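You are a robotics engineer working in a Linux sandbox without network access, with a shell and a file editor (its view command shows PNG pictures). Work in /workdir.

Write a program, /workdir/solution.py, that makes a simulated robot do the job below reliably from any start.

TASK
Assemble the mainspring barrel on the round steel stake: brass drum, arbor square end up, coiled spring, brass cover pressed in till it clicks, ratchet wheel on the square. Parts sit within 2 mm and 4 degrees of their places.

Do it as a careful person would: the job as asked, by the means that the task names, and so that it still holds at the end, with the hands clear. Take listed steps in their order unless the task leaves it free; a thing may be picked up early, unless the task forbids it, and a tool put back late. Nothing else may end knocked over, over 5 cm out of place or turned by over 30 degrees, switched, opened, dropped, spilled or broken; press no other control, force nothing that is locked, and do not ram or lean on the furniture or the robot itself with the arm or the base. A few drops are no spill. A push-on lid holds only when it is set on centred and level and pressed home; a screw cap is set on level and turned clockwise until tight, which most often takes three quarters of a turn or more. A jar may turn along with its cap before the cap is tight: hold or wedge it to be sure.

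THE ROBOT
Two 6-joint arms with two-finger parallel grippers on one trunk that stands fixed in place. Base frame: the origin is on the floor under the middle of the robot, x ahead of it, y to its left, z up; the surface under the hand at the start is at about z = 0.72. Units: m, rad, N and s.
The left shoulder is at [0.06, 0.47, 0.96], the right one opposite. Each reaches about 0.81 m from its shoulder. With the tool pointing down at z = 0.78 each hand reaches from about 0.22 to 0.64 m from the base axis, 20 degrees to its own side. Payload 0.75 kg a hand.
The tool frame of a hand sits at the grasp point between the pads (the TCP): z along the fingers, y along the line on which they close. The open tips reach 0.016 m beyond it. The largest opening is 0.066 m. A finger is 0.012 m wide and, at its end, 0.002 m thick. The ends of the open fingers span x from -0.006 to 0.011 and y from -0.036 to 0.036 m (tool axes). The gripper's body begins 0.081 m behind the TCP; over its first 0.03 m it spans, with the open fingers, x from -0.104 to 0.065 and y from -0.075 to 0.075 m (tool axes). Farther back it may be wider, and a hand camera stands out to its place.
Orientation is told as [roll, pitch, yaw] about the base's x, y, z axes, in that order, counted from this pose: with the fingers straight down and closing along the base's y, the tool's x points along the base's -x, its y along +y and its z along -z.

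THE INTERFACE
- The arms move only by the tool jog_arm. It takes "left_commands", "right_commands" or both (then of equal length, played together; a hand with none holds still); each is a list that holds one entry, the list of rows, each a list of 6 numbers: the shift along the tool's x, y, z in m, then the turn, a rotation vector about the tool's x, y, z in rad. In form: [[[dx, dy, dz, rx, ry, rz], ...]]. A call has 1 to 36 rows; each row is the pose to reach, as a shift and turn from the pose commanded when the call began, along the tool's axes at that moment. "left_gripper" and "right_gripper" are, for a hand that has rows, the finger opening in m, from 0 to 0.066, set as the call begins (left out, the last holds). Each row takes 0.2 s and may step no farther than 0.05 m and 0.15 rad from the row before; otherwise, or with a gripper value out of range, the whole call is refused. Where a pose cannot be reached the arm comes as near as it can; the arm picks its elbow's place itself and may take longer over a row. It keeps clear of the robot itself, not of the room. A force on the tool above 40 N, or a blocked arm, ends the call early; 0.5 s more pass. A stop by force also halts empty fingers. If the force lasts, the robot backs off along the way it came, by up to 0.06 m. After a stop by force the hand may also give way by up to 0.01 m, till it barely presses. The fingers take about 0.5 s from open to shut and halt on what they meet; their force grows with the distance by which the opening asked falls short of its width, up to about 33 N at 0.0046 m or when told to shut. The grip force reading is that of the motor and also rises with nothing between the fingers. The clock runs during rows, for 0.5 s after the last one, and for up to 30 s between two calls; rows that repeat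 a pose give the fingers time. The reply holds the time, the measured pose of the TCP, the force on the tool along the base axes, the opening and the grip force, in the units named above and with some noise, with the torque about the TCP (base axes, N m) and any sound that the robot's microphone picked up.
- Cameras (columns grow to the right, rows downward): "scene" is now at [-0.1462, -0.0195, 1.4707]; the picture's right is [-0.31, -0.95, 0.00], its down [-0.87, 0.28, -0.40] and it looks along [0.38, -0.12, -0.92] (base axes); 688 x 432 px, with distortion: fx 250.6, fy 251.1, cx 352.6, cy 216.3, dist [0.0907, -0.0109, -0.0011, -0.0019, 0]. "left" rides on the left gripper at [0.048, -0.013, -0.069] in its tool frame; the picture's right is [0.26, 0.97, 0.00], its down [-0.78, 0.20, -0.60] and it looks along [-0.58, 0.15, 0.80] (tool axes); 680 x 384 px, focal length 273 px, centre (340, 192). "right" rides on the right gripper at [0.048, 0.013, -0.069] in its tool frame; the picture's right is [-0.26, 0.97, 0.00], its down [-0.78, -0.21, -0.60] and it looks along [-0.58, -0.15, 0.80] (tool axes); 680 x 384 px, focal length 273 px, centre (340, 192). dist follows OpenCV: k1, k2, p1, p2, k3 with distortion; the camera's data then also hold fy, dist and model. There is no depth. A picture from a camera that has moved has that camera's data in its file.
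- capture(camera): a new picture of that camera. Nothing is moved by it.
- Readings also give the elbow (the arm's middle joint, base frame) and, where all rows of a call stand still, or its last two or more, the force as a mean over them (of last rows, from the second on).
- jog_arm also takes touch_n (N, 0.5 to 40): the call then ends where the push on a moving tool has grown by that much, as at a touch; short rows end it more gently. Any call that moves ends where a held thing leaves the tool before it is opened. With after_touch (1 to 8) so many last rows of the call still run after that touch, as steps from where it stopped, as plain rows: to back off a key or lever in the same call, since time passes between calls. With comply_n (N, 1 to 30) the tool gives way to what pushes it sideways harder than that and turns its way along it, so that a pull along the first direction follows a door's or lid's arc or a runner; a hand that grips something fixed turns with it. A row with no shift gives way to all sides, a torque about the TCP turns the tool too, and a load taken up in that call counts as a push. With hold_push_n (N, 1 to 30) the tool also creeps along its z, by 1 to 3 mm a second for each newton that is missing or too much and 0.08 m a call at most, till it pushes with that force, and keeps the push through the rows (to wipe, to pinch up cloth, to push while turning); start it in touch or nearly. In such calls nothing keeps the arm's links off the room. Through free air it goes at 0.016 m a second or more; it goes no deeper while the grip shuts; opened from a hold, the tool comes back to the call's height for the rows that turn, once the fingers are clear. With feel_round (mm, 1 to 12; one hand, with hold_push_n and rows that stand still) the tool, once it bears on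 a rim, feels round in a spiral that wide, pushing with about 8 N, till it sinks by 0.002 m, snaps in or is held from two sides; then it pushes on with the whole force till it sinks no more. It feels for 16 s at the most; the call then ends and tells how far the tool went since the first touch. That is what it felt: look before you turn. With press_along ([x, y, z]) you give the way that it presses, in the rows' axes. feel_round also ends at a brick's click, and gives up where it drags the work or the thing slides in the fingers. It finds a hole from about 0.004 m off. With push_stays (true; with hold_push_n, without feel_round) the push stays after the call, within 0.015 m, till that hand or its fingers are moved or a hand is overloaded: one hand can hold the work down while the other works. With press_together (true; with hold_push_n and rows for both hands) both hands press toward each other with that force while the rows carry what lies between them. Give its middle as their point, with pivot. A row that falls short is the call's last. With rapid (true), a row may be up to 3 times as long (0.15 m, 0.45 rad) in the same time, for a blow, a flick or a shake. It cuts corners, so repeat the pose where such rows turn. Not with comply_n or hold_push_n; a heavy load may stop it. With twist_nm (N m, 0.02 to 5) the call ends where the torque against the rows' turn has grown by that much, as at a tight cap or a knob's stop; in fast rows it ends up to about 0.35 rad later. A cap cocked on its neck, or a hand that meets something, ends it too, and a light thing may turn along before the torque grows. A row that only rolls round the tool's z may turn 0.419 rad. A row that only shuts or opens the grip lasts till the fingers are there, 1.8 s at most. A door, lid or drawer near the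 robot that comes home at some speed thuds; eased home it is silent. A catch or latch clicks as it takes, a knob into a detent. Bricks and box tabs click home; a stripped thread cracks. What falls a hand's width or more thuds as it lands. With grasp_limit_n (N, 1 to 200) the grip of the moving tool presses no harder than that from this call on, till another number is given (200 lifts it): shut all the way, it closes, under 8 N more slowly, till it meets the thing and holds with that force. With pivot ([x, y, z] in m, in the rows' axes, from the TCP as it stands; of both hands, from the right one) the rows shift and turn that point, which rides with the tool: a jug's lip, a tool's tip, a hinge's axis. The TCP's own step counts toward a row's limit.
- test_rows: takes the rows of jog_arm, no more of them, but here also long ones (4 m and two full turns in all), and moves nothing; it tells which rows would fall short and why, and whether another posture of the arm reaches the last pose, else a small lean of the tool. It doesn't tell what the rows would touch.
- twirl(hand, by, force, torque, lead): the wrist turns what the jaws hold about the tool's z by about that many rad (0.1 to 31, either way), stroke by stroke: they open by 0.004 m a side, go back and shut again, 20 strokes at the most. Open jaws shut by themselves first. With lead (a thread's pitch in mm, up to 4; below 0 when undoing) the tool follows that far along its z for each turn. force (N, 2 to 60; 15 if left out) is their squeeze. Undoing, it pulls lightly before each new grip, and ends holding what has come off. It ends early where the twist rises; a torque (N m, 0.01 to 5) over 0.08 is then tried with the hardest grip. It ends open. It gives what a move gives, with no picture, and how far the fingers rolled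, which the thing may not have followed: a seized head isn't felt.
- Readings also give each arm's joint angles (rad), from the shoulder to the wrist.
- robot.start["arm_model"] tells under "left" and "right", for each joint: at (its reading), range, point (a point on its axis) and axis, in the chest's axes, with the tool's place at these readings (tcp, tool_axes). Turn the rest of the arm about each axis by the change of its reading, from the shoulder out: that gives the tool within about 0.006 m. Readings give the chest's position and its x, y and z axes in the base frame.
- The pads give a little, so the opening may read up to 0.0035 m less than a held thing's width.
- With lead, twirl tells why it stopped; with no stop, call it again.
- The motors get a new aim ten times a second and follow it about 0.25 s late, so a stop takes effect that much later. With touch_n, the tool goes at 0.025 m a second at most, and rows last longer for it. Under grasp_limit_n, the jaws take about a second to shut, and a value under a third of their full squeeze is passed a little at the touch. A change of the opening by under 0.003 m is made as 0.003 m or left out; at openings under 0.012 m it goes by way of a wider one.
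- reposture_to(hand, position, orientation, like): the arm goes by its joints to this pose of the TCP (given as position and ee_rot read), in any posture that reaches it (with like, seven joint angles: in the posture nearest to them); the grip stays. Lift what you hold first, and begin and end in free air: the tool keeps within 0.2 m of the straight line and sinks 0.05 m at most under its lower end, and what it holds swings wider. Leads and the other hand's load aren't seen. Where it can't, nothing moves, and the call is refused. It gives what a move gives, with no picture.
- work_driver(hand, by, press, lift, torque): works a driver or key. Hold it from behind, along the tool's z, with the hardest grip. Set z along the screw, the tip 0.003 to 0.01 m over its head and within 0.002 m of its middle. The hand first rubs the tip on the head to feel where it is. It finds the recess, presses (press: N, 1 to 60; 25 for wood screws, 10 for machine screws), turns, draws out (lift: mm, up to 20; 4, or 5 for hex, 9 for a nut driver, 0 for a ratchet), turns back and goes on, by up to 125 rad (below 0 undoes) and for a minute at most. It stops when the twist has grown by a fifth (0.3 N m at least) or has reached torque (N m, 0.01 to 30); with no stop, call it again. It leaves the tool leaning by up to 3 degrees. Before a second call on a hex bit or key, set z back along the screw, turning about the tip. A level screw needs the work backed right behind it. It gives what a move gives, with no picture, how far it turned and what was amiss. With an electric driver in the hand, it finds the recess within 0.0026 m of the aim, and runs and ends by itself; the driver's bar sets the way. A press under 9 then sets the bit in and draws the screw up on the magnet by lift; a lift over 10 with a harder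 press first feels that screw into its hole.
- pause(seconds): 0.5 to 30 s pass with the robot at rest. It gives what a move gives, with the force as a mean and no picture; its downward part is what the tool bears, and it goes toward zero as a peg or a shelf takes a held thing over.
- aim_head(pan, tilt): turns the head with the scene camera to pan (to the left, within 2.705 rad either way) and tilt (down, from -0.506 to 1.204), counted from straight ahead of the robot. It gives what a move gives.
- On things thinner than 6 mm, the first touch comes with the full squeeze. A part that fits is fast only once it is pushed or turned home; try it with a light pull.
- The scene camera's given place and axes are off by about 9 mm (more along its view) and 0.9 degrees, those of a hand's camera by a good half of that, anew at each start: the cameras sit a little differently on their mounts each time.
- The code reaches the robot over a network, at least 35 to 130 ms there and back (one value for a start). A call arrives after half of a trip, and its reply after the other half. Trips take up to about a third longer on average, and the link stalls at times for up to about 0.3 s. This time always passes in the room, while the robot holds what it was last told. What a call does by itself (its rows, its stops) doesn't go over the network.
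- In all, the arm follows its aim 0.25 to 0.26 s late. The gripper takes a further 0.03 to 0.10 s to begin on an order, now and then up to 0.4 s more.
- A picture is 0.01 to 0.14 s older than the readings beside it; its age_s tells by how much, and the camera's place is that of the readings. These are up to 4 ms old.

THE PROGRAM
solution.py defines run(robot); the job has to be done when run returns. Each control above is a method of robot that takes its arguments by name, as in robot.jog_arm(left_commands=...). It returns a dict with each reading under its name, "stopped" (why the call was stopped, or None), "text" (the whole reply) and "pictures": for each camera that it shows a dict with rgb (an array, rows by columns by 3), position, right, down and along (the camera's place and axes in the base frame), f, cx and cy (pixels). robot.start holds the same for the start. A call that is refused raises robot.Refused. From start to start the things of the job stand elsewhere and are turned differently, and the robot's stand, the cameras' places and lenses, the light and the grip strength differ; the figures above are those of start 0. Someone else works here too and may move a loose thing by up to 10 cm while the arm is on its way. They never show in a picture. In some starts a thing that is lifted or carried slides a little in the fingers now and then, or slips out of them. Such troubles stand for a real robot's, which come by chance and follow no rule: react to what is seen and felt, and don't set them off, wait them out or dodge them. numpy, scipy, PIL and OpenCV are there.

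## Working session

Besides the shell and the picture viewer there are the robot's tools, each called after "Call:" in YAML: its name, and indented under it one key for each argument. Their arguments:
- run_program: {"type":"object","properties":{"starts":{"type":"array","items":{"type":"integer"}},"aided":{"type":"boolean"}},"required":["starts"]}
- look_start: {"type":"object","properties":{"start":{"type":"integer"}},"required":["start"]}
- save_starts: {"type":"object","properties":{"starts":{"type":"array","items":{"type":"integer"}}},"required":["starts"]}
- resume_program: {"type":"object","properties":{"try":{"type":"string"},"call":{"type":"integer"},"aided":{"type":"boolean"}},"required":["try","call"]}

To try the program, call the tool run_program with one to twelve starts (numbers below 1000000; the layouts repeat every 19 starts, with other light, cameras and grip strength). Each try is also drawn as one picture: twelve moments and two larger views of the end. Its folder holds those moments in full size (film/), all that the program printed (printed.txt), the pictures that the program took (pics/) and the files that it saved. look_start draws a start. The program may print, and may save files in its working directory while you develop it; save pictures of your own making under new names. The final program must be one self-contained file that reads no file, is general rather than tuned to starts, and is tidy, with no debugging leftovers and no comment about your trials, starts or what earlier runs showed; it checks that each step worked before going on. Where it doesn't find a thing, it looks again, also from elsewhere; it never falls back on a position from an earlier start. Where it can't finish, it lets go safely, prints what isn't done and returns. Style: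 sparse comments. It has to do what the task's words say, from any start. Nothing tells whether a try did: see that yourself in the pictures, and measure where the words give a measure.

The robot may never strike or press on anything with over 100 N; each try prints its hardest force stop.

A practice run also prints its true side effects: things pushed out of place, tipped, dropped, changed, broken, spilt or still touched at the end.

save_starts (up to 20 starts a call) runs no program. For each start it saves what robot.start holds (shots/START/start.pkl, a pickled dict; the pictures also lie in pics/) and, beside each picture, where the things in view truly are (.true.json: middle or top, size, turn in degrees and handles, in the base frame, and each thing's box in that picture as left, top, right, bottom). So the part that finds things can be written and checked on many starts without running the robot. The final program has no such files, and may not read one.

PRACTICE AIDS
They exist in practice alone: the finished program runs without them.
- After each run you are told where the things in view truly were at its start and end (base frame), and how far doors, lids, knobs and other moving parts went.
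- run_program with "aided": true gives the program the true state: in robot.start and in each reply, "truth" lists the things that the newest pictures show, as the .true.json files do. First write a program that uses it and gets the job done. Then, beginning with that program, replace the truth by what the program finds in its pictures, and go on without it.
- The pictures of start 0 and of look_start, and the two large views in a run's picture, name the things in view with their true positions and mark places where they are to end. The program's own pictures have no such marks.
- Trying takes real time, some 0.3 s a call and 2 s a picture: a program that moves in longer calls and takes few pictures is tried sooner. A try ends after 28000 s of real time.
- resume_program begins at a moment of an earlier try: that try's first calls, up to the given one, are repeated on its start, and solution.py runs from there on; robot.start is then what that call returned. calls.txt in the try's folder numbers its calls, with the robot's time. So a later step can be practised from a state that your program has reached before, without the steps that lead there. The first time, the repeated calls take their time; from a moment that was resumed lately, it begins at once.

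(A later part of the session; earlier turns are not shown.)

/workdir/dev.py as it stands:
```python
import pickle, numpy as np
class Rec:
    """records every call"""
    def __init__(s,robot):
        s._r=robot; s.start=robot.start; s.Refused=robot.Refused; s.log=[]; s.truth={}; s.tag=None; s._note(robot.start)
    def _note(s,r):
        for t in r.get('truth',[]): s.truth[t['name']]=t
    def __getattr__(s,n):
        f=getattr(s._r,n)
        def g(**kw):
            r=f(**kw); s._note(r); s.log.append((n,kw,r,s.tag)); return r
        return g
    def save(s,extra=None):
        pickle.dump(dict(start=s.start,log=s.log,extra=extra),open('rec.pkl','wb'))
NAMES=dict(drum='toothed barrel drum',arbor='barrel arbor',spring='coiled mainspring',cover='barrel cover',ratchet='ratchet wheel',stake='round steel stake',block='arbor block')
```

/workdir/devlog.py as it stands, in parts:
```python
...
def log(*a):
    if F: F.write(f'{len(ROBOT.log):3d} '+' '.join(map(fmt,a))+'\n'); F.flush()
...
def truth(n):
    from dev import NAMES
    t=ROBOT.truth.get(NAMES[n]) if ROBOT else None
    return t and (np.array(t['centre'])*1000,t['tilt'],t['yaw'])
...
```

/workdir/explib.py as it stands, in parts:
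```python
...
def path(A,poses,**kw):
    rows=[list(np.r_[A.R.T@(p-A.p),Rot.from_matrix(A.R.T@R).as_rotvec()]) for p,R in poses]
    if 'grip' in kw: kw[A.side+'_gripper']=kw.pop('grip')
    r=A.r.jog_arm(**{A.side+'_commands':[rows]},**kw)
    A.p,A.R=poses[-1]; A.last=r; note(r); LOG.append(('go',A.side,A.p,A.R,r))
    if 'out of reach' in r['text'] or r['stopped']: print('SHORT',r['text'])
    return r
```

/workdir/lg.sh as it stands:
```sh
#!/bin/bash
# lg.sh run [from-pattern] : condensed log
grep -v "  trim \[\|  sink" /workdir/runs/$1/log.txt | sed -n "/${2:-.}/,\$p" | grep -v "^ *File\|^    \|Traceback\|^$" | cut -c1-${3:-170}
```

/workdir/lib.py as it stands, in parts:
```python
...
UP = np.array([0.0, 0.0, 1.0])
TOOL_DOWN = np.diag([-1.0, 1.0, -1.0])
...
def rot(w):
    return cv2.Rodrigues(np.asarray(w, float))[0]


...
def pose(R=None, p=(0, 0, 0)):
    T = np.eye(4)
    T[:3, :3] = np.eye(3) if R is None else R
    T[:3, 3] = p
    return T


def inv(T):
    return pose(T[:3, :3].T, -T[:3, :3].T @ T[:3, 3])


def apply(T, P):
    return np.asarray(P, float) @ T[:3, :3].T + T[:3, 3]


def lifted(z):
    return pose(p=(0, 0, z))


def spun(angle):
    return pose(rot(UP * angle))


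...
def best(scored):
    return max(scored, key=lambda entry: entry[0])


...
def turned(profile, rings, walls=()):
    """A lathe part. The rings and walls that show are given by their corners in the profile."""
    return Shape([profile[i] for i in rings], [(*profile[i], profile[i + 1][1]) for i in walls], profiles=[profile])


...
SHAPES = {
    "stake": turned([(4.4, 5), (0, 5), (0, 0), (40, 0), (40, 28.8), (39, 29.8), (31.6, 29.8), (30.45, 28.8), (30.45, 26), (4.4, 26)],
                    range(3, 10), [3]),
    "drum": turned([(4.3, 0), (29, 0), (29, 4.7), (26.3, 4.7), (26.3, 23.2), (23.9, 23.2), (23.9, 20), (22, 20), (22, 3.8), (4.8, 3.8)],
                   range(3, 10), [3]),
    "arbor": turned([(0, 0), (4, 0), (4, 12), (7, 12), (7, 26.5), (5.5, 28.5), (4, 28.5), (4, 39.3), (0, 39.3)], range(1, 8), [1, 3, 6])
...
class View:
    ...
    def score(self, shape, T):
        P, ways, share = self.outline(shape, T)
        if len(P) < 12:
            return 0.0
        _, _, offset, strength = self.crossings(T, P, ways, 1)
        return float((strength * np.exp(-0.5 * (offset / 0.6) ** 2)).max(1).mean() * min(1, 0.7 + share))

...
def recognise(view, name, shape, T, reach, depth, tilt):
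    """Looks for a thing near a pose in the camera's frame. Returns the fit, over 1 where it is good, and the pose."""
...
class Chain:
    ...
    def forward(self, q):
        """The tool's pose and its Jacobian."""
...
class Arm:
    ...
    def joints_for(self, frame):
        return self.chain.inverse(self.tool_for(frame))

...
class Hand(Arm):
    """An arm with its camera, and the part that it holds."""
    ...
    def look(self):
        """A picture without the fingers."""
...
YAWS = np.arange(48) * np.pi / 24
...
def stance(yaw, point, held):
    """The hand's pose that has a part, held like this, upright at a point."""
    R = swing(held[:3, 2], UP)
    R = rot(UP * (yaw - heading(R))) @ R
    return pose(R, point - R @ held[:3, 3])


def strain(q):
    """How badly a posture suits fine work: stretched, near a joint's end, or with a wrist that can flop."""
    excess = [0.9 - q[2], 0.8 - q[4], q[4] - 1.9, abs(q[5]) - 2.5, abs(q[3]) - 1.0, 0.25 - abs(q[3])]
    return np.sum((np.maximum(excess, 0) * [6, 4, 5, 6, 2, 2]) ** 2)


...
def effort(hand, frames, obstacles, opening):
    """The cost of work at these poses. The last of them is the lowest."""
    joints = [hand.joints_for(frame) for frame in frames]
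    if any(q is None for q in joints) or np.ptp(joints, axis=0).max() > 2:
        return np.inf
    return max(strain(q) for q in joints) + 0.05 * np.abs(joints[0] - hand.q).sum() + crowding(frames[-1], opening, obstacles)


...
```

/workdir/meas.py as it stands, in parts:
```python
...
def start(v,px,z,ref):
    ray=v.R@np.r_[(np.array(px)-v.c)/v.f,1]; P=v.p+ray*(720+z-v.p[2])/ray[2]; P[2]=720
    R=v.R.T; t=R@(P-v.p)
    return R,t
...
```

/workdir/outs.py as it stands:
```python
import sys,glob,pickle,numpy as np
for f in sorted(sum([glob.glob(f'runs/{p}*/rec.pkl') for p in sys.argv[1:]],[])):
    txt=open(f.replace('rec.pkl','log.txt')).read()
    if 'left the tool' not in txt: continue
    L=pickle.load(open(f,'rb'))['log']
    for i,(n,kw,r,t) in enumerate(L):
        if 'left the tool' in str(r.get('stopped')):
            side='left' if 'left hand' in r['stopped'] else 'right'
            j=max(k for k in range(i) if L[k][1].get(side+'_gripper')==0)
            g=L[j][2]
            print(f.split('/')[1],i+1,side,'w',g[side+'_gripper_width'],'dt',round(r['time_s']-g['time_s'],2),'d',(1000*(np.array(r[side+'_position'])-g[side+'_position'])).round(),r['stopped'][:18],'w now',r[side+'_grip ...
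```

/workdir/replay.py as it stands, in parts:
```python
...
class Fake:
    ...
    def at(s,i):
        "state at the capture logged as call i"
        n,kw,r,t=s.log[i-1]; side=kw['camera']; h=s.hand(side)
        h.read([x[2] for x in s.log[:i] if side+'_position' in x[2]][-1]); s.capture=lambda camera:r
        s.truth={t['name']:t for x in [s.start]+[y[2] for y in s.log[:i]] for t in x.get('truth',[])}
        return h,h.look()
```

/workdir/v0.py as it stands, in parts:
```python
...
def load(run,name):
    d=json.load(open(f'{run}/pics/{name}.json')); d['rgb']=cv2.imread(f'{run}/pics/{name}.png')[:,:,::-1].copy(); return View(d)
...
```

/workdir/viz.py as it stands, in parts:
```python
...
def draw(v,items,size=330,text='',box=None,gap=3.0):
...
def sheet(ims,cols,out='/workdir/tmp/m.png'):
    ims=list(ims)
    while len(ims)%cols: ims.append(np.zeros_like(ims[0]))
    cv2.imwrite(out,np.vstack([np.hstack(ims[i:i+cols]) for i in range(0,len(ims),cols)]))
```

```bash
cd /workdir && python3 outs.py 021 022 023 025 027 | cut -c1-200; for s in 92 97; do ./lg.sh 027_start$s . 150 | grep -e gripped -e held -e TOLD -e ===== -e TROUBLE; done | cut -c1-130
```

```text
021_start44 216 right w 0.014 dt 5.0 d [-0. -2. 88.] stopped in row 9 ( w now 0.0 []
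021_start53 178 left w 0.0148 dt 4.6 d [-2.  2. 89.] stopped in row 8 ( w now 0.0 []
021_start53 258 left w 0.0135 dt 7.0 d [ 44. -29.  97.] stopped in row 9 ( w now 0.0 ['heard: thud']
022_start59 206 right w 0.014 dt 9.2 d [-105.  102.   96.] stopped in row 10  w now 0.0 ['heard: thud']
023_start73 173 left w 0.015 dt 4.2 d [-0.  0. 72.] stopped in row 6 ( w now 0.0 []
023_start75 208 right w 0.0149 dt 4.1 d [-1. -1. 67.] stopped in row 6 ( w now 0.0 []
023_start75 234 right w 0.014 dt 9.3 d [-33. 114.  23.] stopped in row 7 ( w now 0.0 []
025_start69 125 right w 0.0403 dt 12.3 d [ -4. 278.  55.] stopped in row 4 ( w now 0.0 ['heard: thud']
025_start79 286 left w 0.0139 dt 43.4 d [-4.  3. 99.] stopped in row 16  w now 0.0 []
027_start79 210 left w 0.0139 dt 7.5 d [ 78. -19.  91.] stopped in row 8 ( w now 0.0 []
027_start90 243 left w 0.0134 dt 4.8 d [ 1.  0. 93.] stopped in row 9 ( w now 0.0 []
027_start92 35 left w 0.0522 dt 4.2 d [-2. -2. 63.] stopped in row 6 ( w now 0.0 []
027_start92 137 left w 0.04 dt 4.2 d [ 1. -2. 60.] stopped in row 5 ( w now 0.0 []
027_start97 273 left w 0.014 dt 4.1 d [-2. -0. 65.] stopped in row 5 ( w now 0.0 []
027_start97 298 left w 0.014 dt 7.6 d [ 89. 110. 108.] stopped in row 8 ( w now 0.0 []
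027_start97 376 left w 0.0137 dt 4.3 d [-0. -4. 78.] stopped in row 7 ( w now 0.0 []
 21 ===== drum
 33 gripped 52.20 [-0.4 3.0 11.6] 33.20
 35 TOLD ['stopped in row 6 (left hand): the held thing left the tool; the commanded pose is now the measured one']
 35 TROUBLE Trouble('the left arm stopped short: stopped in row 6 (left hand): the held thing left the tool; the commanded pose is
 49 gripped 52.00 [-3.8 3.5 12.0] 32.60
 52 held drum 1.46 [-2.1 4.8 11.7] tilt [-26.9 -0.3] spin 69.76 w 52.00
 55 held drum 1.54 [-1.9 4.5 14.6] tilt [-24.8 -0.3] spin 69.44 w 52.20
 58 held drum 1.57 [-1.8 4.4 14.6] tilt [-24.8 -0.5] spin 69.51 w 52.20
 79 ===== arbor
 91 gripped 12.40 [-1.9 1.2 24.0] 32.80
 94 held arbor 1.35 [-1.8 1.7 25.0] tilt [-25.4 0.5] spin 45.00 w 12.40
 97 held arbor 1.24 [-2.0 1.6 24.9] tilt [-25.5 0.1] spin 40.43 w 12.40
100 held arbor 1.37 [-1.8 1.8 25.3] tilt [-26.0 0.3] spin 47.96 w 12.20
122 ===== spring
135 gripped 40.00 [-2.6 2.5 9.2] 33.50
137 TOLD ['stopped in row 5 (left hand): the held thing left the tool; the commanded pose is now the measured one']
137 TROUBLE Trouble('the left arm stopped short: stopped in row 5 (left hand): the held thing left the tool; the commanded pose is
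156 gripped 40.00 [-0.4 1.4 10.0] 32.90
159 held spring 1.80 [-0.2 0.7 10.5] tilt [-26.6 1.2] spin 89.32 w 40.00
162 held spring 1.59 [-0.3 0.6 10.1] tilt [-26.8 0.3] spin 89.72 w 40.00
164 held spring 1.72 [-0.4 0.7 10.4] tilt [-26.7 0.9] spin 89.46 w 40.00
166 held spring 1.51 [0.3 0.8 9.6] tilt [-26.2 0.3] spin 89.72 w 40.00
177 ===== cover
193 gripped 14.80 [-0.7 -3.2 5.0] 32.70
196 held cover 1.92 [-2.0 -2.2 5.4] tilt [-27.0 -0.6] spin -48.87 w 14.80
199 held cover 1.84 [-2.0 -2.1 5.3] tilt [-26.8 -1.0] spin -48.74 w 14.80
201 held cover 1.89 [-2.0 -2.1 5.4] tilt [-27.0 -0.6] spin -48.87 w 14.80
214 TOLD ['heard: snap']
220 ===== ratchet
236 gripped 13.70 [0.6 -5.0 5.8] 32.60
239 held ratchet 1.77 [0.7 -1.4 5.2] tilt [-26.6 0.1] spin -116.33 w 13.70
242 held ratchet 1.98 [0.7 -1.4 5.3] tilt [-26.7 -0.1] spin -116.33 w 13.70
244 held ratchet 2.22 [0.7 -1.4 5.3] tilt [-26.6 -0.0] spin -116.30 w 13.70
 23 ===== drum
 36 gripped 52.10 [-0.7 2.2 11.1] 26.70
 39 held drum 1.68 [0.2 1.4 10.8] tilt [-27.8 -0.5] spin 96.48 w 52.10
 42 held drum 1.83 [0.2 1.4 10.9] tilt [-27.9 -0.9] spin 96.67 w 52.10
 45 held drum 1.84 [0.2 1.4 10.9] tilt [-28.0 -0.9] spin 96.68 w 52.10
 65 ===== arbor
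 79 gripped 12.60 [2.0 1.2 23.9] 27.20
 82 held arbor 1.32 [3.7 0.1 30.1] tilt [-26.4 -0.2] spin 164.24 w 6.70
 85 held arbor 1.09 [3.6 0.2 33.1] tilt [-26.0 -0.2] spin 164.95 w 6.70
 88 held arbor 1.16 [3.7 0.6 35.0] tilt [-26.1 -0.1] spin 165.15 w 6.70
105 ===== spring
119 gripped 40.30 [-3.8 -0.8 7.4] 27.70
122 held spring 1.58 [-3.3 1.3 7.2] tilt [-25.4 -0.9] spin 24.52 w 40.30
144 TROUBLE Lost('the spring was not found')
163 gripped 41.20 [-1.5 0.9 9.9] 27.00
166 held spring 1.58 [-0.2 2.0 10.3] tilt [-23.6 -1.3] spin 69.72 w 41.20
194 gripped 41.20 [2.5 -0.2 9.9] 27.10
197 held spring 1.78 [2.8 -0.4 11.5] tilt [-28.7 -2.4] spin -170.61 w 41.20
200 held spring 2.01 [2.7 -0.4 11.4] tilt [-28.6 -3.0] spin -170.61 w 40.90
202 held spring 1.68 [2.8 -0.5 11.7] tilt [-28.2 -3.7] spin -170.62 w 40.90
204 held spring 1.79 [2.6 -0.7 11.0] tilt [-28.4 -3.8] spin -170.62 w 40.90
218 ===== cover
236 gripped 14.60 [0.6 4.0 5.4] 27.70
239 held cover 1.82 [-1.8 3.1 5.3] tilt [-25.3 0.6] spin 62.63 w 14.60
271 gripped 14.00 [4.2 -2.1 6.5] 27.50
273 TOLD ['stopped in row 5 (left hand): the held thing left the tool; the commanded pose is now the measured one']
273 TROUBLE Trouble('the left arm stopped short: stopped in row 5 (left hand): the held thing left the tool; the commanded pose is
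293 gripped 14.00 [3.8 -2.6 6.1] 26.20
296 held cover 1.90 [3.7 -0.6 6.2] tilt [-31.5 1.2] spin -169.54 w 14.00
298 TOLD ['stopped in row 8 (left hand): the held thing left the tool; the commanded pose is now the measured one']
298 TROUBLE Trouble('the left arm stopped short: stopped in row 8 (left hand): the held thing left the tool; the commanded pose is
319 gripped 15.10 [4.6 -2.2 5.4] 26.40
322 held cover 1.90 [3.8 -1.2 6.0] tilt [-32.2 0.0] spin -162.42 w 15.10
326 held cover 1.64 [4.1 -1.2 5.9] tilt [-30.1 0.4] spin -162.79 w 15.10
328 held cover 1.75 [4.0 -1.2 6.0] tilt [-30.8 1.0] spin -162.68 w 15.10
349 TOLD ['heard: snap']
355 ===== ratchet
374 gripped 13.70 [4.4 0.1 5.2] 27.40
376 TOLD ['stopped in row 7 (left hand): the held thing left the tool; the commanded pose is now the measured one']
376 TROUBLE Trouble('the left arm stopped short: stopped in row 7 (left hand): the held thing left the tool; the commanded pose is
394 gripped 14.00 [4.5 1.6 5.9] 26.80
397 held ratchet 1.87 [1.7 1.3 5.5] tilt [-28.5 -0.0] spin 134.37 w 14.00
401 held ratchet 1.96 [1.7 1.3 5.2] tilt [-28.4 0.2] spin 134.64 w 14.00
403 held ratchet 2.07 [1.7 1.3 5.1] tilt [-28.8 0.1] spin 134.47 w 14.00
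```

```bash
cd /workdir && cat crop.py; ls runs/027_start96 runs/027_start96/pics | head -60; sed -n 88,100p runs/027_start96/calls.txt | cut -c1-150; cat devlog.py
```

```text
import sys,pickle,cv2,numpy as np
# crop.py out scale run:call[:x0,y0,x1,y1] ...
ims=[];C={}
for a in sys.argv[3:]:
    p=a.split(':'); R=C.setdefault(p[0],None) or pickle.load(open(f'runs/{p[0]}/rec.pkl','rb')); C[p[0]]=R
    im=list(R['log'][int(p[1])-1][2]['pictures'].values())[0]['rgb'][...,::-1]
    x0,y0,x1,y1=map(int,p[2].split(',')) if len(p)>2 else (170,60,510,384)
    im=cv2.resize(im[y0:y1,x0:x1],None,fx=float(sys.argv[2]),fy=float(sys.argv[2]),interpolation=cv2.INTER_CUBIC).copy()
    cv2.putText(im,p[0][4:]+':'+p[1],(2,12),0,.4,(255,0,255)); ims.append(im)
n=int(sys.argv[1]); H=max(i.shape[0] for i in ims); W=max(i.shape[1] for i in ims)
ims=[np.pad(i,((0,H-i.shape[0]),(0,W-i.shape[1]),(0,0))) for i in ims]+[np.zeros((H,W,3),np.uint8)]*(-len(ims)%n)
cv2.imwrite('tmp/s.png',np.vstack([np.hstack(ims[i:i+n]) for i in range(0,len(ims),n)]))
runs/027_start96:
calls.txt
ck_arbor_78.pkl
ck_drum_23.pkl
film
film.png
fits.png
log.txt
pics
printed.txt
rec.pkl
solution.py

runs/027_start96/pics:
000_left.json
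000_left.png
000_right.json
000_right.png
000_scene.json
000_scene.png
005_left.json
005_left.png
007_left.json
007_left.png
012_right.json
012_right.png
014_right.json
014_right.png
016_scene.json
016_scene.png
020_left.json
020_left.png
022_left.json
022_left.png
024_left.json
024_left.png
027_left.json
027_left.png
030_left.json
030_left.png
034_left.json
034_left.png
040_scene.json
040_scene.png
044_left.json
044_left.png
047_left.json
047_left.png
051_left.json
051_left.png
053_left.json
053_left.png
062_left.json
062_left.png
066_left.json
066_left.png
070_left.json
070_left.png
072_left.json
072_left.png
88 132.0 s jog_arm
89 133.4 s jog_arm
90 134.7 s jog_arm
91 135.7 s jog_arm
92 137.7 s jog_arm
93 139.6 s jog_arm
94 141.8 s jog_arm
95 141.9 s capture
96 142.1 s test_rows
97 145.4 s jog_arm
98 145.5 s capture
99 145.7 s test_rows
100 146.9 s jog_arm
import numpy as np, time
np.set_printoptions(precision=2,suppress=True,linewidth=200)
F=None; IMS=[]; ROBOT=None; MOVES=[]
def fmt(x):
    if isinstance(x,(float,np.floating)): return f'{x:.2f}'
    if isinstance(x,np.ndarray): return '['+' '.join(f'{v:.1f}' for v in x.ravel())+']'
    return str(x)
def log(*a):
    if F: F.write(f'{len(ROBOT.log):3d} '+' '.join(map(fmt,a))+'\n'); F.flush()
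def show(view,items,text):
    if F:
        from viz import draw
        try: IMS.append(draw(view,items,220,f'{len(ROBOT.log)} {text}'))
        except Exception as e: pass
def extra(r): return [l for l in r['text'].split('\n') if l and not l.startswith(('time_s','left_','right_','chest','head','left joints','right joints'))]
def truth(n):
    from dev import NAMES
    t=ROBOT.truth.get(NAMES[n]) if ROBOT else None
    return t and (np.array(t['centre'])*1000,t['tilt'],t['yaw'])
from dev import NAMES
def wrap_run(robot,go):
    global F,ROBOT
    from dev import Rec
    from viz import sheet
    import traceback
    ROBOT=Rec(robot); F=open('log.txt','w'); t=time.time()
    try: go(ROBOT)
    except Exception as e:
        log('EXC',traceback.format_exc()); print('EXC',repr(e))
    finally:
        ROBOT.save(MOVES)
        if IMS: sheet(IMS,8,'fits.png')
        log('real',time.time()-t)

import pickle
def checkpoint(job,name):
    if not F: return
    rs=[job,*job.hands]; r=job.robot; reps=[h.reply for h in job.hands]
    for o in rs: o.robot=None
    for h in job.hands: h.reply=None
    pickle.dump(job,open(f'ck_{name}_{len(ROBOT.log)}.pkl','wb'))
    for o in rs: o.robot=r
    for h,x in zip(job.hands,reps): h.reply=x
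def restore(robot,run,name):
    import glob
    job=pickle.load(open(glob.glob(f'/workdir/runs/{run}/ck_{name}_*.pkl')[0],'rb'))
    for o in [job,*job.hands]: o.robot=robot
    r=robot.pause(seconds=0.5)
    for h in job.hands: h.read(r)
    return job
```

```bash
cd /workdir && python3 crop.py 3 1.0 027_start96:95 027_start96:98 027_start79:215 027_start79:239 027_start90:255 027_start90:260
```

```text
(no output)
```

View /workdir/tmp/s.png

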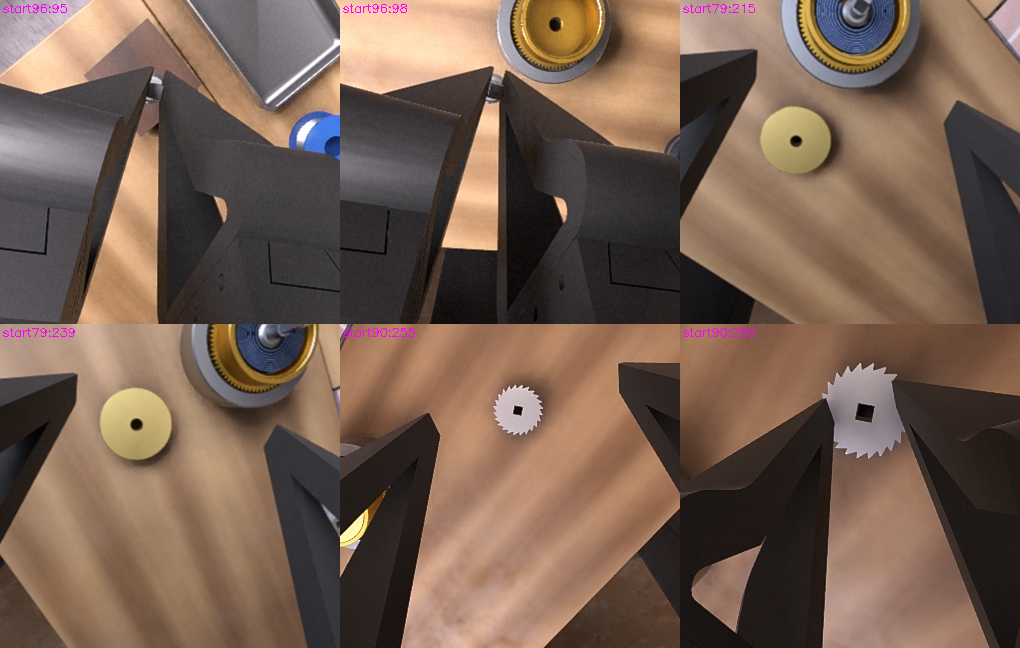

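```bash
cd /workdir && cat src/c_kin.py src/b1_shape.py replay.py viz.py; python3 -c "
import pickle
s=pickle.load(open('shots/0/start.pkl','rb'))
for j in s['arm_model']['left']['joints'] if isinstance(s['arm_model']['left'],dict) and 'joints' in s['arm_model']['left'] else [s['arm_model']['left']]: print(j)"
```

```text
class Chain:
    """Kinematics of one arm from the robot's own model."""

    JOINTS = [0, 1, 3, 4, 5, 6]

    def __init__(self, start, side):
        model = start["arm_model"][side]
        chest = pose(proper(np.array(start["chest axes"]).T), 1000 * np.array(start["chest position"]))
        self.at = np.array(model["at"])[self.JOINTS]
        self.range = np.array(model["range"])[self.JOINTS]
        self.point = apply(chest, 1000 * np.array(model["point"])[self.JOINTS])
        self.axis = unit(np.array(model["axis"])[self.JOINTS]) @ chest[:3, :3].T
        self.tool = chest @ pose(proper(np.array(model["tool_axes"]).T), 1000 * np.array(model["tcp"]))
        self.shoulder, elbow, wrist = self.point[[1, 2, 4]]
        self.links = np.linalg.norm(elbow - self.shoulder), np.linalg.norm(wrist - elbow)
        self.wrist_in_tool = apply(inv(self.tool), wrist)

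    def forward(self, q):
        """The tool's pose and its Jacobian."""
        R, t, axes, points = np.eye(3), np.zeros(3), [], []
        for a, p, d in zip(self.axis, self.point, q - self.at):
            axes.append(R @ a)
            points.append(R @ p + t)
            M = rot(a * d)
            R, t = R @ M, R @ (p - M @ p) + t
        T = pose(R, t) @ self.tool
        axes = np.array(axes)
        return T, np.vstack([np.cross(axes, T[:3, 3] - points).T, axes.T])

    def polish(self, T, q):
        q = np.array(q, float)
        for _ in range(8):
            now, J = self.forward(q)
            e = np.r_[T[:3, 3] - now[:3, 3], 200 * rotvec(T[:3, :3] @ now[:3, :3].T)]
            if np.abs(e).max() < 1e-3:
                break
            J[3:] *= 200
            q += np.clip(np.linalg.solve(J.T @ J + 0.01 * np.eye(6), J.T @ e), -0.2, 0.2)
        return q

    def inverse(self, T):
        """Joints for a pose, elbow up and wrist bent down; None where there are none."""
        def turn(axis, a, b):
            a, b = a - axis * (a @ axis), b - axis * (b @ axis)
            return np.arctan2(np.cross(a, b) @ axis, a @ b)

        (upper, fore), ax = self.links, self.axis
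        want = apply(T, self.wrist_in_tool) - self.shoulder
        span = np.linalg.norm(want)
        if not 120 < span < upper + fore - 1:
            return None
        elbow, wrist = self.point[2] - self.shoulder, self.point[4] - self.shoulder
        bend = np.arccos((span ** 2 - upper ** 2 - fore ** 2) / (2 * upper * fore))
        now = turn(ax[2], elbow, wrist - elbow)
        d2 = np.sign(now) * bend - now
        d0 = turn(ax[0], wrist, want)
        d1 = turn(ax[1], elbow + rot(ax[2] * d2) @ (wrist - elbow), rot(-ax[0] * d0) @ want)
        M = (rot(ax[0] * d0) @ rot(ax[1] * d1) @ rot(ax[2] * d2)).T @ T[:3, :3] @ self.tool[:3, :3].T
        now = turn(ax[4], ax[3], ax[5])
        d4 = np.sign(now) * angle_between(ax[3], M @ ax[5]) - now
        d3 = turn(ax[3], rot(ax[4] * d4) @ ax[5], M @ ax[5])
        d5 = turn(ax[5], ax[4], (rot(ax[3] * d3) @ rot(ax[4] * d4)).T @ M @ ax[4])
        q = self.polish(T, wrap(self.at + [d0, d1, d2, d3, d4, d5]))
        inside = (q > self.range[:, 0] + 0.03) & (q < self.range[:, 1] - 0.03)
        return q if inside.all() else None
def square(half, z):
    return np.array([[half, half, z], [-half, half, z], [-half, -half, z], [half, -half, z]], float)


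def circle(r, z, n=32):
    a = np.arange(n) * 2 * np.pi / n
    return np.c_[r * np.cos(a), r * np.sin(a), np.full(n, z)]


def loop(P):
    return list(zip(P, np.roll(P, -1, axis=0)))


class Shape:
    """The edges that a thing shows, and the bodies that hide them. It stands on z = 0."""

    def __init__(self, rings=(), walls=(), lines=(), profiles=(), boxes=()):
        self.rings = np.reshape(rings, (-1, 2)).astype(float)
        self.walls = np.reshape(walls, (-1, 3)).astype(float)
        self.lines = np.reshape(lines, (-1, 2, 3)).astype(float)
        self.boxes = np.reshape(boxes, (-1, 3)).astype(float)
        self.faces = np.reshape([f for p in profiles for f in loop(np.array(p, float))], (-1, 2, 2))

    def __add__(self, other):
        both = Shape()
        for name in vars(both):
            setattr(both, name, np.concatenate([getattr(self, name), getattr(other, name)]))
        return both

    def corners(self):
        return np.vstack([circle(r, z) for r, z in self.rings] + [self.lines.reshape(-1, 3)])

    def hides(self, P, eye, skin=0.3):
        D = unit(eye - P) + 1e-9
        (r0, z0), (r1, z1) = self.faces.transpose(1, 2, 0)[..., None]
        z1 = np.where(np.abs(z1 - z0) < 1e-3, z0 + 1e-3, z1)
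        slope = (r1 - r0) / (z1 - z0)
        r = r0 + slope * (P[:, 2] - z0)
        a = (D[:, :2] ** 2).sum(1) - (slope * D[:, 2]) ** 2
        b = (P[:, :2] * D[:, :2]).sum(1) - r * slope * D[:, 2]
        root = b * b - a * ((P[:, :2] ** 2).sum(1) - r * r)
        out = np.zeros(len(P), bool)
        for sign in (-1, 1):
            s = (sign * np.sqrt(np.abs(root)) - b) / a
            part = (P[:, 2] + s * D[:, 2] - z0) / (z1 - z0)
            out |= ((root > 0) & (s > skin) & (part > 0) & (part < 1)).any(0)
        for half, low, high in self.boxes:
            s = (np.array([[-half, -half, low], [half, half, high]])[:, None] - P) / D
            out |= s.max(0).min(1) > np.maximum(s.min(0).max(1), 0) + skin
        return out

    def edges(self, eye, step):
        """Points on the edges that show from the eye, with the edges' directions."""
        points, ways = [], []
        for r, z in self.rings:
            P = circle(r, z, int(max(8, 2 * np.pi * r / step)))
            points.append(P)
            ways.append(P[:, [1, 0, 2]] * [-1 / r, 1 / r, 0])
        lines = list(self.lines)
        far = np.hypot(eye[0], eye[1])
        for r, z0, z1 in self.walls[self.walls[:, 0] < far]:
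            for a in np.arctan2(eye[1], eye[0]) + np.array([-1, 1]) * np.arccos(r / far):
                lines.append([np.array([(r + 0.01) * np.cos(a), (r + 0.01) * np.sin(a), z]) for z in (z0, z1)])
        for a, b in lines:
            n = int(np.linalg.norm(np.cross(b - a, unit(eye - a))) / step + 0.3)
            points.append(a + np.outer((np.arange(n) + 0.5) / max(n, 1), b - a))
            ways.append(np.tile(unit(b - a), (n, 1)))
        points, ways = np.vstack(points), np.vstack(ways)
        shown = ~self.hides(points, eye)
        return points[shown], ways[shown]


class Group:
    """Shapes with their poses. They hide each other; screens only hide."""

    def __init__(self, members, screens=()):
        self.members, self.screens = list(members), list(screens)

    def corners(self):
        return np.vstack([apply(T, shape.corners()) for shape, T in self.members])

    def edges(self, eye, step):
        points, ways = [], []
        for shape, T in self.members:
            P, W = shape.edges(apply(inv(T), eye), step)
            P, W = apply(T, P), W @ T[:3, :3].T
            for other, U in self.members + self.screens:
                if other is not shape:
                    shown = ~other.hides(apply(inv(U), P), apply(inv(U), eye))
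                    P, W = P[shown], W[shown]
            points.append(P)
            ways.append(W)
        return np.vstack(points), np.vstack(ways)
import pickle,numpy as np,re
from lib import *
import devlog as D
from viz import draw,sheet
class Fake:
    def __init__(s,run):
        s.R=pickle.load(open(f'/workdir/runs/{run}/rec.pkl','rb')); s.start=s.R['start']; s.log=s.R['log']; s.hands={}
    def hand(s,side):
        if side not in s.hands:
            h=Hand(s,side); shots=[(View(s.start['pictures'][side]),h.width)]
            for n,kw,r,t in s.log:
                if n=='capture' and kw['camera']==side and len(shots)<3:
                    h.read(r) if side+'_position' in r else None
                    shots.append((View(r['pictures'][side]),w))
                if side+'_gripper_width' in r: w=1000*r[side+'_gripper_width']
            h.calibrate(shots); s.hands[side]=h
        return s.hands[side]
    def at(s,i):
        "state at the capture logged as call i"
        n,kw,r,t=s.log[i-1]; side=kw['camera']; h=s.hand(side)
        h.read([x[2] for x in s.log[:i] if side+'_position' in x[2]][-1]); s.capture=lambda camera:r
        s.truth={t['name']:t for x in [s.start]+[y[2] for y in s.log[:i]] for t in x.get('truth',[])}
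        return h,h.look()
import cv2,numpy as np,json
from lib import apply,pose,proper
def loadpic(run,name):
    d=json.load(open(f'{run}/pics/{name}.json')); d['rgb']=cv2.imread(f'{run}/pics/{name}.png')[:,:,::-1].copy(); return d
def campose(p): return pose(proper(np.c_[p['right'],p['down'],p['along']]),1000*np.array(p['position']))
def draw(v,items,size=330,text='',box=None,gap=3.0):
    uv=[v.project(apply(T,v.outline(s,T,gap)[0])) for s,T in items]
    if box is None:
        a=np.vstack([v.project(apply(T,s.corners())) for s,T in items]); c=(a.min(0)+a.max(0))/2; h=np.ptp(a,axis=0).max()/2+6
    else: c=np.array(box[:2],float); h=box[2]
    sc=size/2/h
    m=cv2.warpAffine(np.ascontiguousarray(v.rgb[:,:,::-1]).astype(np.uint8),np.array([[sc,0,size/2-sc*c[0]],[0,sc,size/2-sc*c[1]]]),(size,size),flags=cv2.INTER_CUBIC)
    for U,col in zip(uv,[(0,255,0),(255,0,255),(255,255,0),(0,0,255)]*3):
        for p in ((U-c)*sc+size/2): cv2.circle(m,(int(p[0]*16),int(p[1]*16)),11,col,-1,cv2.LINE_AA,4)
    cv2.putText(m,text,(3,13),0,0.42,(0,0,0),3); cv2.putText(m,text,(3,13),0,0.42,(255,255,255),1)
    return m
def sheet(ims,cols,out='/workdir/tmp/m.png'):
    ims=list(ims)
    while len(ims)%cols: ims.append(np.zeros_like(ims[0]))
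    cv2.imwrite(out,np.vstack([np.hstack(ims[i:i+cols]) for i in range(0,len(ims),cols)]))
{'at': [0.72815, 0.20735, 0.00017, 1.39783, 0.00209, 1.54793, 0.72361], 'range': [[-3.05433, 3.05433], [-1.81514, 1.22173], [0.0, 0.0], [0.03491, 3.10669], [-3.05433, 3.05433], [-1.8326, 2.19911], [-3.05433, 3.05433]], 'point': [[0.06, 0.47, -0.0481], [0.06, 0.47, 0.0], [0.06, 0.47, 0.0], [0.1496, 0.3901, 0.2813], [0.2988, 0.2571, 0.2744], [0.3734, 0.1906, 0.271], [0.3724, 0.1912, 0.1662]], 'axis': [[0.0, 0.0, -1.0], [0.6654, 0.7465, 0.0], [0.0, 0.0, 0.0], [0.6654, 0.7465, 0.0], [-0.746, 0.665, 0.0345], [0.6654, 0.7465, -0.0021], [0.0101, -0.0061, 0.9999]], 'slides': [False, False, False, False, False, False, False], 'tcp': [0.3715, 0.1918, 0.0712], 'tool_axes': [[-1.0, 0.0036, 0.0093], [0.0037, 1.0, 0.0061], [-0.0093, 0.0061, -0.9999]]}
```

```bash
cd /workdir && cat > tmp/t1.py <<'E'
import sys; sys.path.insert(0,'/workdir')
from replay import *
ims=[]
for run,calls,z0,x,spin in (('027_start96',(95,98,101),23.8,2.3,0),('027_start97',(82,85,88),23.9,2.0,0)):
  F=Fake(run)
  for c in calls:
    h,v=F.at(c); h.cargo='arbor'
    out=[]
    for z in range(26,58,3):
        held=inv(pose(rot([0,0.45,0]),(x,0,z0)))@lifted(z0-z)
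        h.held=held; v=h.look()
        r=[recognise(v,'arbor',SHAPES['arbor'],h.tips@held@spun(s),4,3,0.04) for s in (0,0.78)]
        fit,T=best(r); out.append((fit,T,z))
    print(run,c,h.width,' '.join(f'{z}:{f:.2f}@{inv(inv(h.tips)@T)[2,3]:.0f}' for f,T,z in out))
    f,T,z=best(out); H=inv(h.tips)@T; print('   ',inv(H)[:3,3].round(1),np.degrees(np.arcsin(H[:2,2])).round(1))
    ims.append(draw(v,[(SHAPES['arbor'],T)],300,f'{c} {f:.2f}'))
sheet(ims,3)
E
python3 tmp/t1.py
```

```text
027_start96 95 4.4 26:0.51@35 29:0.54@37 32:0.57@40 35:0.60@42 38:0.62@44 41:0.63@46 44:0.84@49 47:0.82@52 50:0.76@55 53:0.73@60 56:0.80@48
    [-3.9  0.6 49. ] [-26.3  -0.2]
027_start96 98 4.4 26:0.50@22 29:0.51@24 32:0.53@40 35:0.56@42 38:0.64@45 41:0.64@49 44:0.56@53 47:0.60@55 50:0.55@52 53:0.62@54 56:0.59@56
    [ 0.8  1.5 49.1] [-28.2   2.8]
027_start96 101 4.4 26:0.49@31 29:0.65@24 32:0.73@25 35:0.63@42 38:0.54@45 41:0.57@35 44:0.49@52 47:0.57@56 50:0.59@51 53:0.50@55 56:0.52@57
    [-0.7  2.3 25. ] [-25.2   3.7]
027_start97 82 6.7 26:0.36@36 29:1.40@33 32:1.34@31 35:1.28@30 38:1.22@32 41:0.60@45 44:0.63@43 47:0.33@54 50:0.61@43 53:0.48@61 56:0.48@48
    [-0.6  3.7 32.7] [-26.2  -0.2]
027_start97 85 6.7 26:0.46@24 29:0.42@25 32:0.39@33 35:0.44@39 38:0.41@42 41:0.42@39 44:0.43@41 47:0.40@54 50:0.44@47 53:0.45@45 56:0.46@64
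    [ 3.1  3.4 24.3] [-24.7   5.6]
027_start97 88 6.7 26:0.39@26 29:0.42@26 32:0.40@25 35:0.36@42 38:0.40@37 41:0.36@42 44:0.35@43 47:0.34@46 50:0.32@49 53:0.40@54 56:0.35@56
    [ 3.4  4.1 25.8] [-19.9   4.2]
```

View /workdir/tmp/m.png

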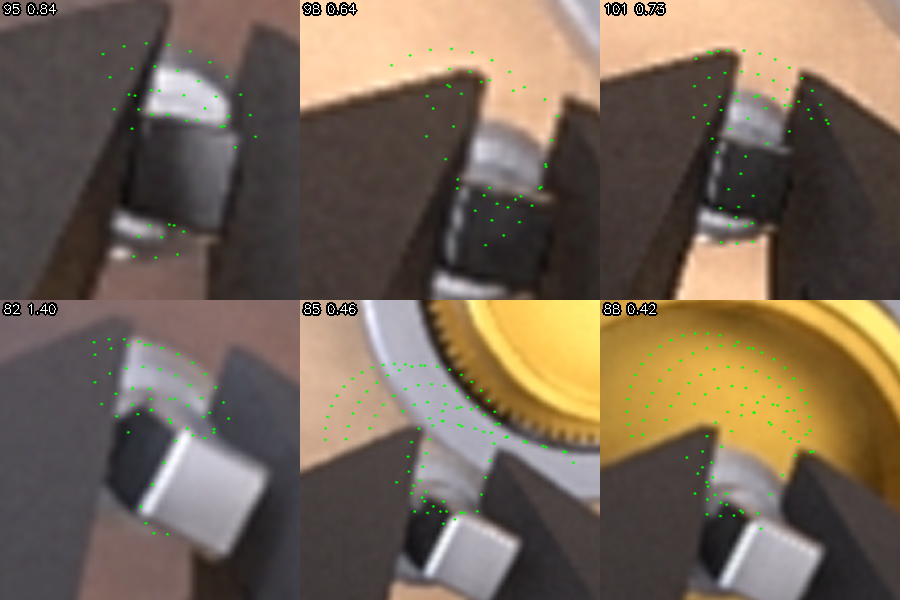

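```bash
cd /workdir && sed -i 's/23.8,2.3,0/23.8,-2.3,0/; s/23.9,2.0,0/23.9,-2.3,0/; s/300,f.{c} {f:.2f}.)/300,f"{c} {f:.2f}",gap=1.5)/' tmp/t1.py && python3 tmp/t1.py
```

```text
027_start96 95 4.4 26:0.90@32 29:0.90@35 32:0.88@33 35:0.89@35 38:0.86@33 41:0.81@44 44:0.83@45 47:0.83@43 50:0.80@50 53:0.79@52 56:0.75@55
    [-3.8  3.  31.9] [-26.1   2.4]
027_start96 98 4.4 26:0.66@36 29:0.74@38 32:0.73@36 35:0.80@31 38:0.79@49 41:0.86@51 44:0.87@49 47:0.87@53 50:0.90@51 53:0.86@53 56:0.87@54
    [-4.2 -0.8 51.3] [-25.9   0.2]
027_start96 101 4.4 26:0.66@37 29:0.72@38 32:0.79@39 35:0.73@38 38:0.85@49 41:0.89@51 44:0.85@52 47:0.88@54 50:0.88@52 53:0.87@53 56:0.85@54
    [-4.1 -0.7 50.7] [-26.1   0.1]
027_start97 82 6.7 26:1.37@29 29:1.26@30 32:1.23@32 35:1.24@31 38:1.17@33 41:1.13@34 44:1.02@37 47:1.06@41 50:1.00@43 53:0.93@46 56:0.94@47
    [-3.8  0.1 28.8] [-26.5  -0.2]
027_start97 85 6.7 26:1.22@30 29:1.12@31 32:1.11@32 35:1.03@37 38:1.04@33 41:0.95@37 44:0.88@39 47:0.74@52 50:0.68@50 53:0.65@53 56:0.63@57
    [-3.6  0.7 29.9] [-26.    0.4]
027_start97 88 6.7 26:1.37@32 29:1.36@33 32:1.31@35 35:1.20@35 38:1.15@36 41:1.14@35 44:0.98@38 47:0.98@38 50:0.73@47 53:0.83@44 56:0.70@48
    [-3.9  0.8 32.5] [-26.5   2. ]
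```

View /workdir/tmp/m.png

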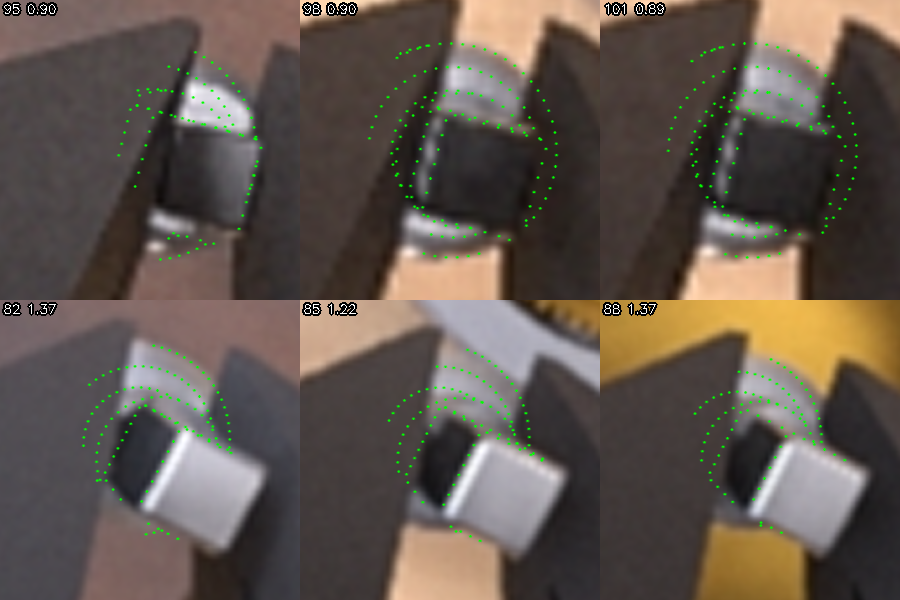

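```bash
cd /workdir && cat > tmp/t2.py <<'E'
import sys,glob; sys.path.insert(0,'/workdir')
from replay import *
HUB={'cover':turned([(0,0),(7.9,0),(7.9,10.7),(0,10.7)],[2],[1]),'ratchet':turned([(0,0),(7.5,0),(7.5,11),(0,11)],[2],[1])}
res={}
for f in sorted(glob.glob('runs/027*/log.txt')+glob.glob('runs/025*/log.txt')):
    run=f.split('/')[1]; F=Fake(run); last=None
    for l in open(f):
        m=re.match(r' *(\d+) refind (cover|ratchet) ([\d.]+) d .* sag \[(.*)\] at \[(.*)\]',l)
        if not m or float(m[3])<1: continue
        c=int(m[1]); name=m[2]; h,v=F.at(c)
        h.sag=pose(rot(np.radians(np.array(m[4].split(),float))))
        P=inv(h.camera)@pose(p=np.array(m[5].split(),float))
        if P[2,3]<125: continue
        fit,T=recognise(v,name,SHAPES[name],P,21,10,0.07)
        tr=F.truth.get(D.NAMES[name]); fl=tr and tr['tilt']>90
        res.setdefault((name,bool(fl)),[]).append((round(v.score(HUB[name],T),2),round(fit,2),run[4:],c))
for k,v in res.items():
    v.sort(reverse=k[1]); print(k,len(v),v[:8],np.median([x[0] for x in v]))
E
time python3 tmp/t2.py
```

```text
('cover', False) 50 [(0.22, np.float64(1.65), 'start89', 146), (0.24, np.float64(1.9), 'start97', 303), (0.34, np.float64(1.91), 'start70', 159), (0.36, np.float64(1.9), 'start79', 150), (0.36, np.float64(2.03), 'start79', 146), (0.38, np.float64(1.79), 'start97', 222), (0.38, np.float64(2.04), 'start79', 153), (0.38, np.float64(2.06), 'start90', 151)] 0.495
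('ratchet', False) 35 [(0.25, np.float64(1.4), 'start83', 199), (0.28, np.float64(1.75), 'start89', 249), (0.31, np.float64(1.46), 'start78', 264), (0.31, np.float64(1.92), 'start70', 242), (0.31, np.float64(2.04), 'start85', 258), (0.32, np.float64(2.25), 'start91', 200), (0.33, np.float64(1.44), 'start77', 283), (0.33, np.float64(1.66), 'start93', 289)] 0.44
('cover', True) 18 [(0.53, np.float64(1.67), 'start79', 221), (0.51, np.float64(1.84), 'start79', 218), (0.34, np.float64(1.6), 'start79', 354), (0.34, np.float64(1.6), 'start79', 354), (0.33, np.float64(1.67), 'start79', 224), (0.19, np.float64(1.73), 'start79', 215), (0.01, np.float64(1.51), 'start79', 321), (0.01, np.float64(1.49), 'start79', 236)] 0.01
('ratchet', True) 5 [(0.01, np.float64(1.98), 'start90', 307), (0.01, np.float64(1.92), 'start90', 370), (0.01, np.float64(1.83), 'start90', 255), (0.0, np.float64(2.0), 'start90', 357), (0.0, np.float64(1.57), 'start90', 283)] 0.01
real	1m28.380s
user	1m26.759s
sys	0m1.704s
```

```bash
cd /workdir && cat > tmp/t3.py <<'E'
import sys,pickle; sys.path.insert(0,'/workdir')
from lib import *
np.set_printoptions(precision=2,suppress=True,linewidth=200)
class R: start=pickle.load(open('shots/0/start.pkl','rb'))
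g,t=Hand(R,'left'),Hand(R,'right')
for nm,TOP,leans in (('disc',pose(TOOL_DOWN,UP*10.7),(0.45,0.62)),('arbor',pose(rot([0,-np.pi/2,0]),(28.5,0,7)),(0.45,))):
  for lean in leans:
    held=inv(pose(rot([0,lean,0]),(-2.5 if nm=='disc' else 23.5,0,2.5)))@TOP
    for spot in ([330,-80,1030],[380,-80,1030],[330,0,1030],[380,0,1010]) if nm=='disc' else ([350,-60,950],[380,0,950]):
        spot=np.array(spot,float); o=[]
        for y in YAWS:
            f=stance(y,spot,held); q=g.joints_for(f)
            if q is not None: o.append((strain(q),y,q,apply(g.chain.forward(q)[0],g.chain.wrist_in_tool)))
        o.sort(key=lambda e:e[0]); print(nm,lean,spot,len(o))
        for e in o[:2]: print('   G',round(e[0],1),round(e[1],2),e[2],e[3].round())
        h=inv(pose(rot([0,0.45,0]),(-2.5,0,5))); o=[]
        for y in YAWS:
            c=effort(t,[stance(y,spot+UP*z,h) for z in (65,0)],np.empty((0,3)),20)
            if c<np.inf: o.append((c,y,t.joints_for(stance(y,spot,h))))
        o.sort(key=lambda e:e[0]); print('   T',len(o),sum(e[0]<2 for e in o),[(round(e[0],1),round(e[1],1),e[2]) for e in o[:1]])
E
python3 tmp/t3.py
```

```text
disc 0.45 [ 330.  -80. 1030.] 8
   G 12.9 2.75 [ 1.23  1.19  1.   -2.8   1.85  2.46] [244. -44. 845.]
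   G 13.0 1.31 [ 1.    1.18  1.    2.8   1.85 -2.46] [354.  10. 845.]
   T 25 19 [(np.float64(0.1), np.float64(5.0), array([0.8 , 0.21, 1.4 , 0.4 , 1.31, 2.04]))]
disc 0.45 [ 380.  -80. 1030.] 2
   G 21.4 1.83 [ 1.    1.19  0.99  3.01  1.75 -2.89] [356.  10. 845.]
   G 21.6 2.36 [ 1.09  1.19  0.99 -3.01  1.75  2.89] [314. -14. 845.]
   T 22 14 [(np.float64(0.1), np.float64(4.8), array([0.73, 0.3 , 1.27, 0.38, 1.32, 2.12]))]
disc 0.45 [ 330.    0. 1030.] 20
   G 11.8 0.79 [ 0.88  1.12  1.15  2.6   2.15 -1.99] [396.  66. 845.]
   G 11.8 3.4 [ 1.22  1.12  1.15 -2.6   2.15  1.99] [240. -24. 845.]
   T 16 8 [(np.float64(0.2), np.float64(4.7), array([0.95, 0.37, 1.17, 0.27, 1.24, 2.48]))]
disc 0.45 [ 380.    0. 1010.] 13
   G 11.8 1.18 [ 0.82  1.16  1.14  2.68  2.05 -2.27] [416.  86. 825.]
   G 11.9 3.14 [ 1.12  1.16  1.15 -2.68  2.05  2.29] [287.   0. 825.]
   T 12 4 [(np.float64(1.0), np.float64(4.6), array([0.89, 0.46, 1.09, 0.25, 1.21, 2.55]))]
disc 0.62 [ 330.  -80. 1030.] 14
   G 9.7 3.01 [ 1.3   1.17  0.97 -2.56  1.81  2.21] [206. -64. 864.]
   G 9.7 1.05 [ 0.93  1.16  0.97  2.56  1.81 -2.21] [392.  28. 864.]
   T 25 19 [(np.float64(0.1), np.float64(5.0), array([0.8 , 0.21, 1.4 , 0.4 , 1.31, 2.04]))]
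disc 0.62 [ 380.  -80. 1030.] 10
   G 10.8 1.31 [ 0.88  1.17  0.95  2.64  1.71 -2.37] [412.  40. 864.]
   G 10.9 2.88 [ 1.2   1.17  0.95 -2.65  1.71  2.37] [260. -48. 864.]
   T 22 14 [(np.float64(0.1), np.float64(4.8), array([0.73, 0.3 , 1.27, 0.38, 1.32, 2.12]))]
disc 0.62 [ 330.    0. 1030.] 22
   G 8.8 0.79 [ 0.82  1.06  1.19  2.41  2.09 -2.04] [418.  88. 864.]
   G 8.9 3.4 [ 1.28  1.06  1.19 -2.4   2.1   2.03] [210. -32. 864.]
   T 16 8 [(np.float64(0.2), np.float64(4.7), array([0.95, 0.37, 1.17, 0.27, 1.24, 2.48]))]
disc 0.62 [ 380.    0. 1010.] 18
   G 8.7 0.92 [ 0.75  1.18  1.02  2.44  2.02 -2.04] [456.  99. 844.]
   G 8.7 3.4 [ 1.19  1.17  1.04 -2.45  2.02  2.06] [260. -32. 844.]
   T 12 4 [(np.float64(1.0), np.float64(4.6), array([0.89, 0.46, 1.09, 0.25, 1.21, 2.55]))]
arbor 0.45 [350. -60. 950.] 17
   G 4.1 4.06 [0.75 1.19 0.94 2.01 1.73 1.03] [465.  90. 859.]
   G 4.4 0.0 [ 1.38  1.13  1.07 -2.04  1.69 -0.93] [161. -60. 859.]
   T 30 24 [(np.float64(0.1), np.float64(5.2), array([0.77, 0.42, 1.35, 0.46, 1.28, 1.71]))]
arbor 0.45 [380.   0. 950.] 18
   G 3.5 4.06 [0.63 1.13 1.07 1.93 1.84 1.  ] [495. 150. 859.]
   G 3.5 0.26 [ 1.31  1.12  1.09 -1.94  1.84 -0.98] [198. -49. 859.]
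   T 18 11 [(np.float64(0.1), np.float64(4.8), array([0.85, 0.54, 1.16, 0.37, 1.16, 2.19]))]
```

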